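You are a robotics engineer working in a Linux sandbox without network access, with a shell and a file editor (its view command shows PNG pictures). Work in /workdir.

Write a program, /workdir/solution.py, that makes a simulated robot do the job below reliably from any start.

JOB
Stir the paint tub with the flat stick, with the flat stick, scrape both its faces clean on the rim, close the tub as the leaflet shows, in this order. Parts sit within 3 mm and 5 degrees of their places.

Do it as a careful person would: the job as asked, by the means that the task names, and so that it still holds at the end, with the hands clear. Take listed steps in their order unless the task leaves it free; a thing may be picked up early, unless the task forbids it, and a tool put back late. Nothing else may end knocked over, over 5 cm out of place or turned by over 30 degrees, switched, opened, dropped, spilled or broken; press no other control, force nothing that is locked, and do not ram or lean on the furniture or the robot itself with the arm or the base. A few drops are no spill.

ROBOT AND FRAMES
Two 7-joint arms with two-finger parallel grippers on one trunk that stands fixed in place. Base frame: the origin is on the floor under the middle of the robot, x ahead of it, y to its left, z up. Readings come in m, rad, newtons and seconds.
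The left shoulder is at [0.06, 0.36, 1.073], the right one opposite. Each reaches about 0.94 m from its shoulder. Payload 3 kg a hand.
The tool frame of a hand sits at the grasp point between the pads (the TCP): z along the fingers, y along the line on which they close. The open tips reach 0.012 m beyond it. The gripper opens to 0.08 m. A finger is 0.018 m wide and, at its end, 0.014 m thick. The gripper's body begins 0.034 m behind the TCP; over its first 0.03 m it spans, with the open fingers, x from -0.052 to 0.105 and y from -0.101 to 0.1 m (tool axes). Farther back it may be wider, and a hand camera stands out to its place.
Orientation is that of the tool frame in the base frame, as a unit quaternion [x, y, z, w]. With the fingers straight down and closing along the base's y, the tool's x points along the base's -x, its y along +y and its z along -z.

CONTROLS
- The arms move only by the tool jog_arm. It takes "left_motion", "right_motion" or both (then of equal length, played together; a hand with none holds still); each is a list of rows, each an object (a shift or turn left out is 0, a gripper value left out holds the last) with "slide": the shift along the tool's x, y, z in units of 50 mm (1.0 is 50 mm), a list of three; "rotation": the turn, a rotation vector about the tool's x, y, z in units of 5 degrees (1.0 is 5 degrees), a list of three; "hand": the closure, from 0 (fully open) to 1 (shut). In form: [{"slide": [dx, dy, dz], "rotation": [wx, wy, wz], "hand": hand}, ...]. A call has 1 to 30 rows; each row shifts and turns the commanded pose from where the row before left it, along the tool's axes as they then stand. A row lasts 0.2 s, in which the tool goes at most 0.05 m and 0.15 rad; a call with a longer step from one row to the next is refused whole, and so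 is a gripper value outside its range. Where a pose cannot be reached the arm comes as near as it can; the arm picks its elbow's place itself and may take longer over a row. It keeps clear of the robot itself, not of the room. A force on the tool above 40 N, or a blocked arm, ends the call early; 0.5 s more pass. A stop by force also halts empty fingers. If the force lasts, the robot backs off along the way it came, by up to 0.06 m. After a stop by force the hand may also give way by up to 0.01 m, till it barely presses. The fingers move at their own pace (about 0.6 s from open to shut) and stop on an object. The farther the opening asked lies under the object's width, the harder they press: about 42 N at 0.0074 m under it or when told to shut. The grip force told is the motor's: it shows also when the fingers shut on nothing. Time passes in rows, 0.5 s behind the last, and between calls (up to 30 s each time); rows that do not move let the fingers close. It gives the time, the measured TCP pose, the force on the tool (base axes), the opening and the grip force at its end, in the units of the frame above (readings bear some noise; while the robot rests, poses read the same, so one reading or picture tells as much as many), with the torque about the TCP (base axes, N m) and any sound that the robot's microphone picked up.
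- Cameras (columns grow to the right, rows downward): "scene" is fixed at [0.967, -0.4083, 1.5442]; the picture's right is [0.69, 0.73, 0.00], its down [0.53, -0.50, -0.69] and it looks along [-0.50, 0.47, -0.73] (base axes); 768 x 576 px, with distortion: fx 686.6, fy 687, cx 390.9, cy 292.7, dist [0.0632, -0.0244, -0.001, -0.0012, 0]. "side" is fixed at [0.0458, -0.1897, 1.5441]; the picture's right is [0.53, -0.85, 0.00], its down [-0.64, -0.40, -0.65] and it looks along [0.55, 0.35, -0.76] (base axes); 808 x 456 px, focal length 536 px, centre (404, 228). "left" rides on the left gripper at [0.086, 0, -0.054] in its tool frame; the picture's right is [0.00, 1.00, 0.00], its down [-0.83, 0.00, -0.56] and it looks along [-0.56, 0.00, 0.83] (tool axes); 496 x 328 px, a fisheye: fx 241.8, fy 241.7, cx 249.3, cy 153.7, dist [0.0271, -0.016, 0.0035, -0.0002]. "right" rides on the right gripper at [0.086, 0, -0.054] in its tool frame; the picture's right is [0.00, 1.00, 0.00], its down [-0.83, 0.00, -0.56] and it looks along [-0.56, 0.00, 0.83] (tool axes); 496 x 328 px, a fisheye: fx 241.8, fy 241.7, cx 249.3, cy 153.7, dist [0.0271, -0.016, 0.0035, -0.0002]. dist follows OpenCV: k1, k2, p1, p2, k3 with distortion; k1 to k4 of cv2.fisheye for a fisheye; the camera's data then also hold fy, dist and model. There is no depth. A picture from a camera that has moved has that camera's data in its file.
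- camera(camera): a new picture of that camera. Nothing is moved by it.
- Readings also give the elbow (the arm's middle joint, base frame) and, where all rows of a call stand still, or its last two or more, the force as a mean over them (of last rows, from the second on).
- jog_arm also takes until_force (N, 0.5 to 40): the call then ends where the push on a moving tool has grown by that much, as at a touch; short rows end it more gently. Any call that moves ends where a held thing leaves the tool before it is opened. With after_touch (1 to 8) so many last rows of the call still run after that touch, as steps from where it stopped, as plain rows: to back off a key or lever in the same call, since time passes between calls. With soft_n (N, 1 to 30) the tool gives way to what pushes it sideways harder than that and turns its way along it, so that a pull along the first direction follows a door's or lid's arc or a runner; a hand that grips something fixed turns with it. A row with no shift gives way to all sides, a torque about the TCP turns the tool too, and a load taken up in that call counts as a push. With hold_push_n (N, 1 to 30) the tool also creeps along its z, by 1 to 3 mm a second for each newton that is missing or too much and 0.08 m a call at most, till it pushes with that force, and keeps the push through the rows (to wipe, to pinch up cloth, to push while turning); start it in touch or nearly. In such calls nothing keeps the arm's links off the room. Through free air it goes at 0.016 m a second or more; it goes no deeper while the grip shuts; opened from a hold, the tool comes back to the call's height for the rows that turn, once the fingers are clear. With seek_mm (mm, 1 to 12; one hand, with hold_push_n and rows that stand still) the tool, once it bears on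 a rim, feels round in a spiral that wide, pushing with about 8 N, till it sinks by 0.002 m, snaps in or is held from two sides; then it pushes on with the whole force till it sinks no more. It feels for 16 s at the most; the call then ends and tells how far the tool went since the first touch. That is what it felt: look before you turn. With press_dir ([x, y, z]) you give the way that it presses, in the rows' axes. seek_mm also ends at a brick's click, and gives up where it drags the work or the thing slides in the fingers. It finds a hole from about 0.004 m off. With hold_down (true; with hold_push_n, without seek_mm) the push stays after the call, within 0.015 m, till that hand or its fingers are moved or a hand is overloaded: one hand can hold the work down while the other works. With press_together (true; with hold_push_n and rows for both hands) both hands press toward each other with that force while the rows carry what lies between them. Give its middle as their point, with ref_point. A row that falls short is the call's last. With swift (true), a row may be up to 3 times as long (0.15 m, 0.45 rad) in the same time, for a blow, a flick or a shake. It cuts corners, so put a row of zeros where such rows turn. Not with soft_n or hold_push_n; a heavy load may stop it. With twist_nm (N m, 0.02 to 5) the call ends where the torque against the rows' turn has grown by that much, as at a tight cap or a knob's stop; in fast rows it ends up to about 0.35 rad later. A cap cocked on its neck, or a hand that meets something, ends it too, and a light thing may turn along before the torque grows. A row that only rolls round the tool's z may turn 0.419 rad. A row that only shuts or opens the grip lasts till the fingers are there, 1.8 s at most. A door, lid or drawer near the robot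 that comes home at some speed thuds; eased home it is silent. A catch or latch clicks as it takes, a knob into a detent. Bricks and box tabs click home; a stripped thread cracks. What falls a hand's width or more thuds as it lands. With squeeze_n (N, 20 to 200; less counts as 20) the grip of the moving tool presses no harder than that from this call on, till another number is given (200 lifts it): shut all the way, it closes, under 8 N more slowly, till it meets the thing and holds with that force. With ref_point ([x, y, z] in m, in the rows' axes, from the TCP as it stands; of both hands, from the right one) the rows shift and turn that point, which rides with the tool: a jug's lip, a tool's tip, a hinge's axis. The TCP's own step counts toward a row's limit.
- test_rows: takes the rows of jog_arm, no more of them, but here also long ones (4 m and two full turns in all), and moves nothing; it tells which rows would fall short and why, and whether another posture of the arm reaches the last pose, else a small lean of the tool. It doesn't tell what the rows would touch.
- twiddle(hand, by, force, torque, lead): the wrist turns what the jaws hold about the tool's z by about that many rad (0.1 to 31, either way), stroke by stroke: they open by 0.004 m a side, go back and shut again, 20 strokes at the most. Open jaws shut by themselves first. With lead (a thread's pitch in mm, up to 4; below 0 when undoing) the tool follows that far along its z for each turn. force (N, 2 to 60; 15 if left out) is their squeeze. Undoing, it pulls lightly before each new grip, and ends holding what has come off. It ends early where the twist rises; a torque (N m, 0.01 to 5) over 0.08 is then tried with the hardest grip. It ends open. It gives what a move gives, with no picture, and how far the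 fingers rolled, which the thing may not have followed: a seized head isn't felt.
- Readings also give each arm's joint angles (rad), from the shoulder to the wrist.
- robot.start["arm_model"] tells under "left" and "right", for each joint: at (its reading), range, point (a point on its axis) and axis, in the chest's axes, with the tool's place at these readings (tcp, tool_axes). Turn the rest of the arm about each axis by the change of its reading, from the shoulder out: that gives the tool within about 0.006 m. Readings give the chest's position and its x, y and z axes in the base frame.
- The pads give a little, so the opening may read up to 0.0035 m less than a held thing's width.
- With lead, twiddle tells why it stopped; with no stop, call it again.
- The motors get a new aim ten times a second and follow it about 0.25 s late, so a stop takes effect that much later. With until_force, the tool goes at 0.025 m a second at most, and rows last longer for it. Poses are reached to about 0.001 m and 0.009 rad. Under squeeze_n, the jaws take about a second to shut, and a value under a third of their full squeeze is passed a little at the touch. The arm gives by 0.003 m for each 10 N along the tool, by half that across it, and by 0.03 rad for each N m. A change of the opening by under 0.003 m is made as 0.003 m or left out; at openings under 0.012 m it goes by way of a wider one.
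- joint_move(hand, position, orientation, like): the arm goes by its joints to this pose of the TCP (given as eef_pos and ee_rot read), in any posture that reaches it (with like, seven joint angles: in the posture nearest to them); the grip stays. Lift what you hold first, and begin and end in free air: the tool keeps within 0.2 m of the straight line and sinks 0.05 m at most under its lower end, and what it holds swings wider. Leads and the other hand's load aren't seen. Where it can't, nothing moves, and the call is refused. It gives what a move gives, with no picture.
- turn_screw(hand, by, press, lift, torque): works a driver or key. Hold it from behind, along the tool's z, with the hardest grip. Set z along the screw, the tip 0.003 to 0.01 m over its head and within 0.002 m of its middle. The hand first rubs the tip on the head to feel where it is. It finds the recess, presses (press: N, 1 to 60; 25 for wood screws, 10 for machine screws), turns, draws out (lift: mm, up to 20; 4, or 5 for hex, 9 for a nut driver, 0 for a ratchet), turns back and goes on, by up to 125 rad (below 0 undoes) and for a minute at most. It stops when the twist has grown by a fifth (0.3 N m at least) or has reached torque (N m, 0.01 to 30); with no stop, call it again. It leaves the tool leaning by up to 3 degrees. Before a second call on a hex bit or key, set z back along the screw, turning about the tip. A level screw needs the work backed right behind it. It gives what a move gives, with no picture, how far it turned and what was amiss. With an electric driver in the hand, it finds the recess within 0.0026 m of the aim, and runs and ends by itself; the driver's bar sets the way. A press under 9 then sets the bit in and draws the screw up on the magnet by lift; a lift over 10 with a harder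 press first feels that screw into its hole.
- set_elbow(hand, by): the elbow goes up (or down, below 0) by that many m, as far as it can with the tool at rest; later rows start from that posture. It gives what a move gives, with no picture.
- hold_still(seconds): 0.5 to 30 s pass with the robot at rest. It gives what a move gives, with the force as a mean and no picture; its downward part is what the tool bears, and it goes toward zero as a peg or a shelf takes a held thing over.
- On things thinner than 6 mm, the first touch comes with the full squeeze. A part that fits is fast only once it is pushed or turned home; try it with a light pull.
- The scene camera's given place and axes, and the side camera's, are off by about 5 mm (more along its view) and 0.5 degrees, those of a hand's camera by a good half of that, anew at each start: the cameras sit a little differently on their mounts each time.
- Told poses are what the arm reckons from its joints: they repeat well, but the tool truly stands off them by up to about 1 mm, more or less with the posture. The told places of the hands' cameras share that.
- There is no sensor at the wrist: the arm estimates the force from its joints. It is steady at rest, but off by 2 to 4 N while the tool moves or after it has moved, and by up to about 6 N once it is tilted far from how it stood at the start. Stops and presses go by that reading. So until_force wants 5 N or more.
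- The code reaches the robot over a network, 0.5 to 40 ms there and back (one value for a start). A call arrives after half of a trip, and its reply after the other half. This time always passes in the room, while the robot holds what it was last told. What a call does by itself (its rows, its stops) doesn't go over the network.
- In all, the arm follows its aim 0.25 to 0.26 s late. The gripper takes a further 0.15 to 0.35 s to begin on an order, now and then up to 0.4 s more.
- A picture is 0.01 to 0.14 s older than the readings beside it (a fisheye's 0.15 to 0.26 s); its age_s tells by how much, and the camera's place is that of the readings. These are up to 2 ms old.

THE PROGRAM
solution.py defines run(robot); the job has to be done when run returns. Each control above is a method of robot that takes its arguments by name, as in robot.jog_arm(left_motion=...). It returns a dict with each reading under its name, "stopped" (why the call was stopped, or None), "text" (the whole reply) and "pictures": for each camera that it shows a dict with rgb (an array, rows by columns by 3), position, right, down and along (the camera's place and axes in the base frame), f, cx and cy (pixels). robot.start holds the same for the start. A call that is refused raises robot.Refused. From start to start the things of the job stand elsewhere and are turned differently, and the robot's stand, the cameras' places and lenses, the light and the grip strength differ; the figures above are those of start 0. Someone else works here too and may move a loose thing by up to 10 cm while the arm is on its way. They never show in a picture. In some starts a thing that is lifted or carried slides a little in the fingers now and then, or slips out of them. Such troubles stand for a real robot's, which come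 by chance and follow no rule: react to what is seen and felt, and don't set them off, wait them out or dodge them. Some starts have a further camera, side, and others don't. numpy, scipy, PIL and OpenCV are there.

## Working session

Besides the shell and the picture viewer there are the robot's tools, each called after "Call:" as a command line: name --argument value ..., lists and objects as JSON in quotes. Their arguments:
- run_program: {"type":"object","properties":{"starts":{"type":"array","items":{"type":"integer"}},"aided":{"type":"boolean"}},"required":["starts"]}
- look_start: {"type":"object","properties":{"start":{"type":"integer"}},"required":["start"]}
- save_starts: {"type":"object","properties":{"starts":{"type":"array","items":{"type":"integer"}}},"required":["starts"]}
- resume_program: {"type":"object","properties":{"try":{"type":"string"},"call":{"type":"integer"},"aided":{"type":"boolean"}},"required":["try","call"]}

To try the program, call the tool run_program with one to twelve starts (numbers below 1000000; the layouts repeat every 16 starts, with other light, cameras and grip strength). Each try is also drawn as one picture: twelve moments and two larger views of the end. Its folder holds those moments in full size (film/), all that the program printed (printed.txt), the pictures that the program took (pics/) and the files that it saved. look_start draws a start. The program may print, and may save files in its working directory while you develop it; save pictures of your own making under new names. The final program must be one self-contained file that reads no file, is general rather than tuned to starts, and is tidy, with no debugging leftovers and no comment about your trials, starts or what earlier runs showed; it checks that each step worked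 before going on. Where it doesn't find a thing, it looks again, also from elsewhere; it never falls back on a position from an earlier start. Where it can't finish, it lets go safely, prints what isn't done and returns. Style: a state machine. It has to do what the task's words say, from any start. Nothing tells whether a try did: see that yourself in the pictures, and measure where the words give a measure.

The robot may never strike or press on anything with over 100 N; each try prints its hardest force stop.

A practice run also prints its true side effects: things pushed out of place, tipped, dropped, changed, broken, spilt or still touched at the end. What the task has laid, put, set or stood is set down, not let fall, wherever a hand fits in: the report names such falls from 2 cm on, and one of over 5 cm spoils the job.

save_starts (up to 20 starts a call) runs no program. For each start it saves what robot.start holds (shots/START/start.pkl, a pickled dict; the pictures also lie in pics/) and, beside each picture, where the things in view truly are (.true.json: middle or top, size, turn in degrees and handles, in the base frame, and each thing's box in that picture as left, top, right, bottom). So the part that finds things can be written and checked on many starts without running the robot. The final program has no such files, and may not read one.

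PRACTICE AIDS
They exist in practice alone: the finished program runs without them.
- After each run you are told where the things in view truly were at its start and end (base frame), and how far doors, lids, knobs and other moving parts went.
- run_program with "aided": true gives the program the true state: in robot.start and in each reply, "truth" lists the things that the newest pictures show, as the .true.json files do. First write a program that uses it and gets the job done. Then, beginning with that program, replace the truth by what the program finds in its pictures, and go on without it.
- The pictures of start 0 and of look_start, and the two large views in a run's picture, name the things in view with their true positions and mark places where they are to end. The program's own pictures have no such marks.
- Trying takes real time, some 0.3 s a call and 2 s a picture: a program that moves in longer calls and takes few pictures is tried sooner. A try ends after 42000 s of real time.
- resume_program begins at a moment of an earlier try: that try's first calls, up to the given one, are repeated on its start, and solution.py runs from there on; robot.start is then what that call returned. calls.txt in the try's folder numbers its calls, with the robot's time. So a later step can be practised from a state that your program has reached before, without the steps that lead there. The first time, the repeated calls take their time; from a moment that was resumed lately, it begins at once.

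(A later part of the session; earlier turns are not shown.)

```bash
cd /workdir; cat src/30_camera.py src/40_world.py src/50_hand.py
```

```text
# ---------------------------------------------------------------- the hands' cameras

def camera_pose(picture):
    return frame(picture["position"], picture["along"], np.array(picture["down"]))


class View:
    """One picture of a hand's fisheye camera. Its colour is brightness, redness and blueness, as logarithms."""

    def __init__(self, picture, hand):
        self.hand, self.told = hand, camera_pose(picture)
        self.grippers = [(each.pose, each.width) for each in (hand, hand.other) if each is hand or each.load]
        self.loads = {each.load: each.held for each in (hand, hand.other) if each.load}
        self.focal = np.array([picture["f"], picture["fy"]])
        self.centre = np.array([picture["cx"], picture["cy"]])
        self.dist = picture["dist"]
        self.rgb = np.asarray(picture["rgb"], np.float32)
        self.tone = np.log(self.rgb + 25)
        logs = np.log(cv2.GaussianBlur(self.rgb, (0, 0), 0.8) + 8)
        self.colour = np.dstack([logs.max(-1), logs[..., 0] - logs[..., 1], logs[..., 2] - logs[..., 1]])

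    @property
    def pose(self):
        return self.told @ self.hand.camera_error

    @property
    def eye(self):
        return self.pose[:3, 3]

    def project(self, points):
        c = (points - self.eye) @ self.pose[:3, :3]
        r = np.maximum(np.hypot(c[..., 0], c[..., 1]), 1e-9)
        t, k = np.minimum(np.arctan2(r, c[..., 2]), 1.5), self.dist
        bent = t * (1 + t ** 2 * (k[0] + t ** 2 * (k[1] + t ** 2 * (k[2] + t ** 2 * k[3]))))
        return c[..., :2] * (bent / r)[..., None] * self.focal + self.centre

    def sample(self, image, points):
        """The values of an image of this view where these points of the room are seen."""
        pixels = self.project(points).astype(np.float32).reshape(-1, 2)
        count = len(pixels)
        pixels = np.pad(pixels, ((0, -count % 1024), (0, 0))).reshape(-1, 1024, 2)
        values = cv2.remap(image, pixels, None, cv2.INTER_LINEAR, borderMode=cv2.BORDER_REPLICATE)
        return values.reshape(-1, *image.shape[2:])[:count].reshape(points.shape[:-1] + image.shape[2:])

    def pixel_steps(self, points, tangents):
        """Shifts in the room that move points of a line by one pixel across it and along it."""
        ray = points - self.eye
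        size = np.linalg.norm(ray, axis=-1, keepdims=True) / self.focal[0]
        across = unit(np.cross(ray, tangents))
        return across * size, unit(np.cross(across, ray)) * size

    def shows(self, points):
        """Whether points lie in the picture and clear of the grippers."""
        pixels = self.project(points)
        seen = ((pixels > 4) & (pixels < np.array(self.rgb.shape[1::-1]) - 5)).all(-1)
        seen &= np.linalg.norm(pixels - self.centre, axis=-1) < 1.06 * self.focal[0]
        for tool, opening in self.grippers:
            start, way = sight_lines(tool, points, self.eye)
            seen &= ~crosses_box(start, way, *PALM_BOX)
            for side, (low, high) in itertools.product(([1, 1, 1], [1, -1, 1]), FINGER_BOXES + opening / 2 * Y):
                seen &= ~crosses_box(start * side, way * side, low, high)
        return seen
# ---------------------------------------------------------------- the room

SIDE_LIMIT = 0.58


class World:
    """Where things were last seen, how far balls stay from them, and what they hide."""

    def __init__(self):
        self.things = {}
        self.stack = ["tub"]
        self.footholds = []
        self.level = TABLE + LEAFLET_RISE  # Nothing goes lower until the tall things have been found.

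    @contextlib.contextmanager
    def supposing(self, name, T):
        """For a while the thing is at T or, with None, nowhere."""
        before = self.things.pop(name, None)
        if T is not None:
            self.things[name] = T
        try:
            yield
        finally:
            self.things.pop(name, None)
            if before is not None:
                self.things[name] = before

    def put(self, name, T):
        """Notes where a thing is. The tub and what has been fitted to it go together."""
        if name in self.stack and name in self.things:
            shift = (T - self.things[name])[:3, 3]
            self.things.update({part: shifted(self.things[part], shift) for part in self.stack})
        self.things[name] = T

    def gap_to_things(self, spheres, skip=()):
        gap = SIDE_LIMIT - np.abs(spheres[..., 1])
        for name, T in self.things.items():
            if name not in skip:
                gap = np.minimum(gap, distance_to(name, T, spheres[..., :3]))
        return (gap - spheres[..., 3]).min(-1)

    def gap_to_table(self, spheres):
        return (spheres[..., 2] - spheres[..., 3] - self.level).min(-1)

    def gap(self, spheres, skip=()):
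        return np.minimum(self.gap_to_things(spheres, skip), self.gap_to_table(spheres))

    def in_sight(self, view, points, name, margin=0.0015):
        """Whether the view shows these points of the named thing; the glass hides nothing."""
        seen = view.shows(points)
        live = np.nonzero(seen)
        hidden = np.zeros(len(live[0]), bool)
        for other, T in {**self.things, **view.loads}.items():
            if other not in (name, "glass"):
                hidden |= hides(other, T, points[live], view.eye, margin)
        seen[live] = ~hidden
        return seen


# ---------------------------------------------------------------- moving a hand

OPEN = 0.08


class Hand:
    """One arm with its gripper and camera."""

    def __init__(self, robot, side, world, readings):
        self.robot, self.side, self.world, self.readings = robot, side, world, readings
        self.arm = Arm(robot.start["arm_model"][side], np.array(robot.start["chest position"]))
        self.aim = self.pose
        self.mount = inv(self.pose) @ camera_pose(robot.start["pictures"][side])
        self.camera_error = pose()
        self.other = None
        self.rest = self.arm.solve(frame([0.3, 0.39 * np.sign(self.arm.shoulder[1]), 1.25], -Z, Y)[None],
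                                   [[0, -0.95, 0, 2.4, 0, 1.7, 0]])[0][0]
        self.load = None
        self.in_hand = None
        self.grip = 0.0
        self.opening = OPEN
        self.clicked = False
        self.random = np.random.default_rng(0)

    def read(self, name):
        return np.array(self.readings[f"{self.side}_{name}"], float)

    @property
    def pose(self):
        return pose(self.read("eef_pos"), Rotation.from_quat(self.read("ee_rot")).as_matrix())

    @property
    def joints(self):
        return self.read("joint angles")

    @property
    def width(self):
        return float(self.read("width"))

    @property
    def held(self):
        return self.pose @ self.in_hand

    @property
    def parked(self):
        return apart(self.pose, self.arm.forward(self.rest)[0])[0] < 0.02

    @property
    def station(self):
        """The posture that the other arm has to reckon with: an empty hand is parked while that one works."""
        return self.joints if self.load else self.rest

    def call(self, control, **arguments):
        reply = getattr(self.robot, control)(**arguments)
        self.readings.update(reply)
        self.clicked |= "heard: snap" in reply["text"]
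        return reply

    # -- clearance

    def body(self, q):
        """Balls of the whole arm in these postures, with what the hand holds."""
        local = [HAND_BALLS, finger_balls(self.opening)]
        if self.load:
            local.append(place_balls(self.in_hand, cover(self.load)))
        return np.concatenate([self.arm.arm_balls(q), place_balls(self.arm.forward(q), np.vstack(local))], 1)

    def gap_to_robot(self, spheres, posture):
        """Distance from the other arm in that posture and from the mast between the two."""
        arm = self.other.arm
        hand = apply(arm.forward(posture)[0], -0.07 * Z[None])[0]
        other = np.vstack([arm.arm_balls(posture)[0], place_balls(arm.forward(posture)[0], HAND_BALLS[-4:]),
                           [*hand, 0.115], [*arm.shoulder, 0.12]])
        d = np.linalg.norm(spheres[..., None, :3] - other[:, :3], axis=-1) - other[:, 3]
        mast = np.hypot(spheres[..., 0], spheres[..., 1]) - 0.08
        return (np.minimum(d.min(-1), mast) - spheres[..., 3]).min(-1)

    def follow(self, ways, start=None):
        """For each way (a row of poses): the best posture to begin in, and the room (m) that it leaves."""
        seeds = [self.arm.seeds(way[0]) if start is None else [start] for way in ways]
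        owner = np.repeat(np.arange(len(ways)), [len(s) for s in seeds])
        q, ok = self.arm.solve(ways[owner, 0], np.vstack(seeds))
        first, room = q, np.where(ok, 1.0, -1.0)
        for k in range(ways.shape[1]):
            live = np.flatnonzero(room > 0)
            if not len(live):
                break
            q = q.copy()
            q[live], ok = self.arm.solve(ways[owner[live], k], q[live], 12)
            links = self.arm.arm_balls(q[live])
            wrist = place_balls(ways[owner[live], k], HAND_BALLS[-4:])
            room[live] = np.minimum.reduce([
                room[live], np.where(ok, 1, -1), 0.1 * self.arm.slack(q[live]), self.world.gap(links) - 0.01,
                self.gap_to_robot(np.concatenate([links, wrist], 1), self.other.station) - 0.03])
        ease = np.minimum(room, 0.035) - 0.004 * np.abs(first[:, 2]) - 0.001 * np.abs(first[:, 6] - self.joints[6])
        best = [max(np.flatnonzero(owner == i), key=lambda j: ease[j] - (room[j] <= 0)) for i in range(len(ways))]
        return first[best], room[best]

    def rate(self, ways, opening, touching=(), start=None, bias=0.0):
        """A cost for each way, infinite where it cannot be taken, and the posture to begin it in."""
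        body = place_balls(ways, HAND_BALLS)
        fingers = place_balls(ways, finger_balls(np.reshape(opening, (-1, 1))))
        gap = np.minimum(self.world.gap_to_things(body), self.world.gap_to_things(fingers, touching)).min(1)
        gap = np.minimum(gap, 2 * self.world.gap_to_table(body).min(1))
        rough = 3 * np.maximum(1 - gap / 0.018, 0) ** 2 + bias
        free = np.flatnonzero((gap > 0.003) & (self.world.gap_to_table(fingers).min(1) > 0))
        free = free[np.argsort(rough[free])[:1200]]
        cost, q = np.full(len(ways), np.inf), np.zeros((len(ways), 7))
        if len(free):
            q[free], room = self.follow(ways[free], start)
            strain = 3 * np.maximum(1 - room / 0.03, 0) ** 2 + 0.02 * np.abs(q[free, 6] - self.joints[6])
            cost[free] = np.where(room > 0.002, rough[free] + strain, np.inf)
        return cost, q

    # -- moves

    def jog(self, rows, **options):
        return self.call("jog_arm", **{f"{self.side}_motion": rows}, **options)

    def send(self, way, step, turn=0.12, **options):
        """Commands straight moves through these poses. Gives the last reply."""
        poses = divide([self.aim, *way], step, turn)
        for i in range(0, len(poses), 30):
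            chunk = [self.aim] + poses[i:i + 30]
            steps = [inv(A) @ B for A, B in zip(chunk, chunk[1:])]
            reply = self.jog([{"slide": (D[:3, 3] / 0.05).tolist(),
                               "rotation": (rotvec(D[:3, :3]) / (5 * DEG)).tolist()} for D in steps], **options)
            if reply["stopped"] or "out of reach" in reply["text"]:
                self.aim = min(divide(chunk, 0.0002, 0.002), key=lambda T: np.dot(apart(T, self.pose), [1, 0.1]))
                if apart(self.aim, self.pose)[0] > 0.003:
                    self.aim = self.pose
                break
            self.aim = chunk[-1]
        return reply

    def glide(self, *way, step=0.025, turn=0.12):
        """Straight moves through free air. Raises Trouble where the arm is stopped or falls short."""
        for _ in range(2):
            reply = self.send(way, step, turn)
            if reply["stopped"]:
                raise Trouble(f"the {self.side} hand was stopped: {reply['stopped']}")
            distance, turned = apart(self.pose, way[-1])
            if distance < 0.004 and turned < 0.04:
                return
            self.aim, way = self.pose, way[-1:]
        raise Trouble(f"the {self.side} hand fell short by {distance:.3f} m")

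    def feel(self, goal, force, step=0.004):
        """A slow straight move that ends at a touch. Tells whether there was one."""
        reply = self.send([goal], step, until_force=force)
        if self.load and not self.holds():
            raise Trouble(f"the {self.load} has left the {self.side} hand")
        return bool(reply["stopped"])

    def holds(self):
        return self.load is not None and self.width > max(self.grip - 0.004, 0.0008)

    def settle(self, goal, within=0.0006):
        """Trims the aim until the hand really stands at the goal."""
        for _ in range(3):
            error = goal[:3, 3] - self.pose[:3, 3]
            if norm(error) < within:
                return
            self.send([shifted(self.aim, 0.7 * error)], 0.01)

    def jaws(self, opening, **options):
        self.opening = opening
        return self.jog([{"hand": float(1 - opening / OPEN)}], **options)

    def route_room(self, routes):
        """The clearance that routes in joint space (each a row of postures) have to spare; less will do at tight ends."""
        s = np.linspace(0, 1, 13)[:, None]
        q = (routes[:, :-1, None] * (1 - s) + routes[:, 1:, None] * s).reshape(-1, 7)
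        spheres, tool = self.body(q), self.arm.forward(q)[:, :3, 3]
        gap = np.minimum.reduce([self.world.gap(spheres, skip=(self.load,)),
                                 self.gap_to_robot(spheres[:, spheres[0, :, 3] > 0.03], self.other.joints) - 0.02,
                                 np.linalg.norm(tool[:, :2] - self.arm.shoulder[:2], axis=1) - 0.18])
        gap = gap.reshape(len(routes), -1)
        needed = np.clip(np.minimum(gap[:, :1], gap[:, -1:]) - 0.004, 0.002, 0.03)
        leaving = gap[:, :1] - 0.004 + 0.1 * np.linalg.norm(tool - tool[0], axis=1).reshape(gap.shape)
        return (gap - np.minimum(needed, leaving)).min(1)

    def route_to(self, end):
        """Postures that lead through free air to the posture end, or None."""
        ends = np.array([self.joints, end])
        if self.route_room(ends[None])[0] >= 0:
            return ends
        lifts = np.array([[0.0, 0.04, 0.08, 0.14, 0.2, 0.28]]).T * Z
        raised = [self.arm.solve(np.array([shifted(T, d) for d in lifts]), np.tile(q, (6, 1)))[0]
                  for T, q in zip(self.arm.forward(ends), ends)]
        for spread in (0.0, 0.1, 0.2, 0.35, 0.5):
            routes = np.array([[ends[0], a, (a + b) / 2, b, end] for a in raised[0] for b in raised[1]])
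            routes[:, 2] = np.clip(routes[:, 2] + self.random.normal(0, spread, (len(routes), 7)),
                                   self.arm.low + 0.05, self.arm.high - 0.05)
            routes = routes[self.route_room(routes) >= 0]
            if len(routes):
                route = routes[np.linalg.norm(np.diff(routes, axis=1), axis=2).sum(1).argmin()]
                route = route if spread else np.delete(route, 2, 0)
                return route[np.r_[True, np.abs(np.diff(route, axis=0)).max(1) > 1e-3]]
        return None

    def travel(self, goal, q, route=None):
        """Through free air to the goal, arriving in the posture q."""
        route = self.route_to(q) if route is None else route
        if route is None:
            raise Trouble(f"no clear way for the {self.side} arm")
        for a, b in zip(route, route[1:]):
            n = math.ceil(max(np.abs(b - a)[:6].max() / 0.9, abs(b[6] - a[6]) / 2.5, 0.01))
            for k in range(1, n + 1):
                via = a + (b - a) * k / n
                self.move_joints(goal if np.allclose(via, q) else self.arm.forward(via)[0], via)

    def move_joints(self, T, q):
        """Goes by the joints to the pose T in the posture q or, where that is refused, glides along the same way."""
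        try:
            reply = self.call("joint_move", hand=self.side, position=T[:3, 3].tolist(),
                              orientation=Rotation.from_matrix(T[:3, :3]).as_quat().tolist(), like=q.tolist())
        except self.robot.Refused:
            self.glide(*self.arm.forward(np.linspace(self.joints, q, 6)[1:-1]), T)
            return
        self.aim = self.pose if reply["stopped"] else T
        if reply["stopped"]:
            raise Trouble(f"the {self.side} arm was stopped: {reply['stopped']}")

    def go(self, goals, bias=0.0):
        """Through free air to the easiest of the goals. Tells whether any could be reached."""
        self.other.park()
        cost, q = self.rate(goals[:, None], self.opening, bias=bias)
        cost += 0.05 * np.abs(q - self.joints).sum(1)
        for best in np.argsort(cost)[:min(np.isfinite(cost).sum(), 4)]:
            route = self.route_to(q[best])
            if route is not None:
                self.travel(goals[best], q[best], route)
                return True
        return False

    def park(self):
        if not self.load and not self.parked:
            self.travel(self.arm.forward(self.rest)[0], self.rest)

    def look(self):
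        """A picture by this hand's camera. Pictures lag behind the readings, so the arm comes to rest first."""
        self.call("hold_still", seconds=0.5)
        return View(self.robot.camera(camera=self.side)["pictures"][self.side], self)
```

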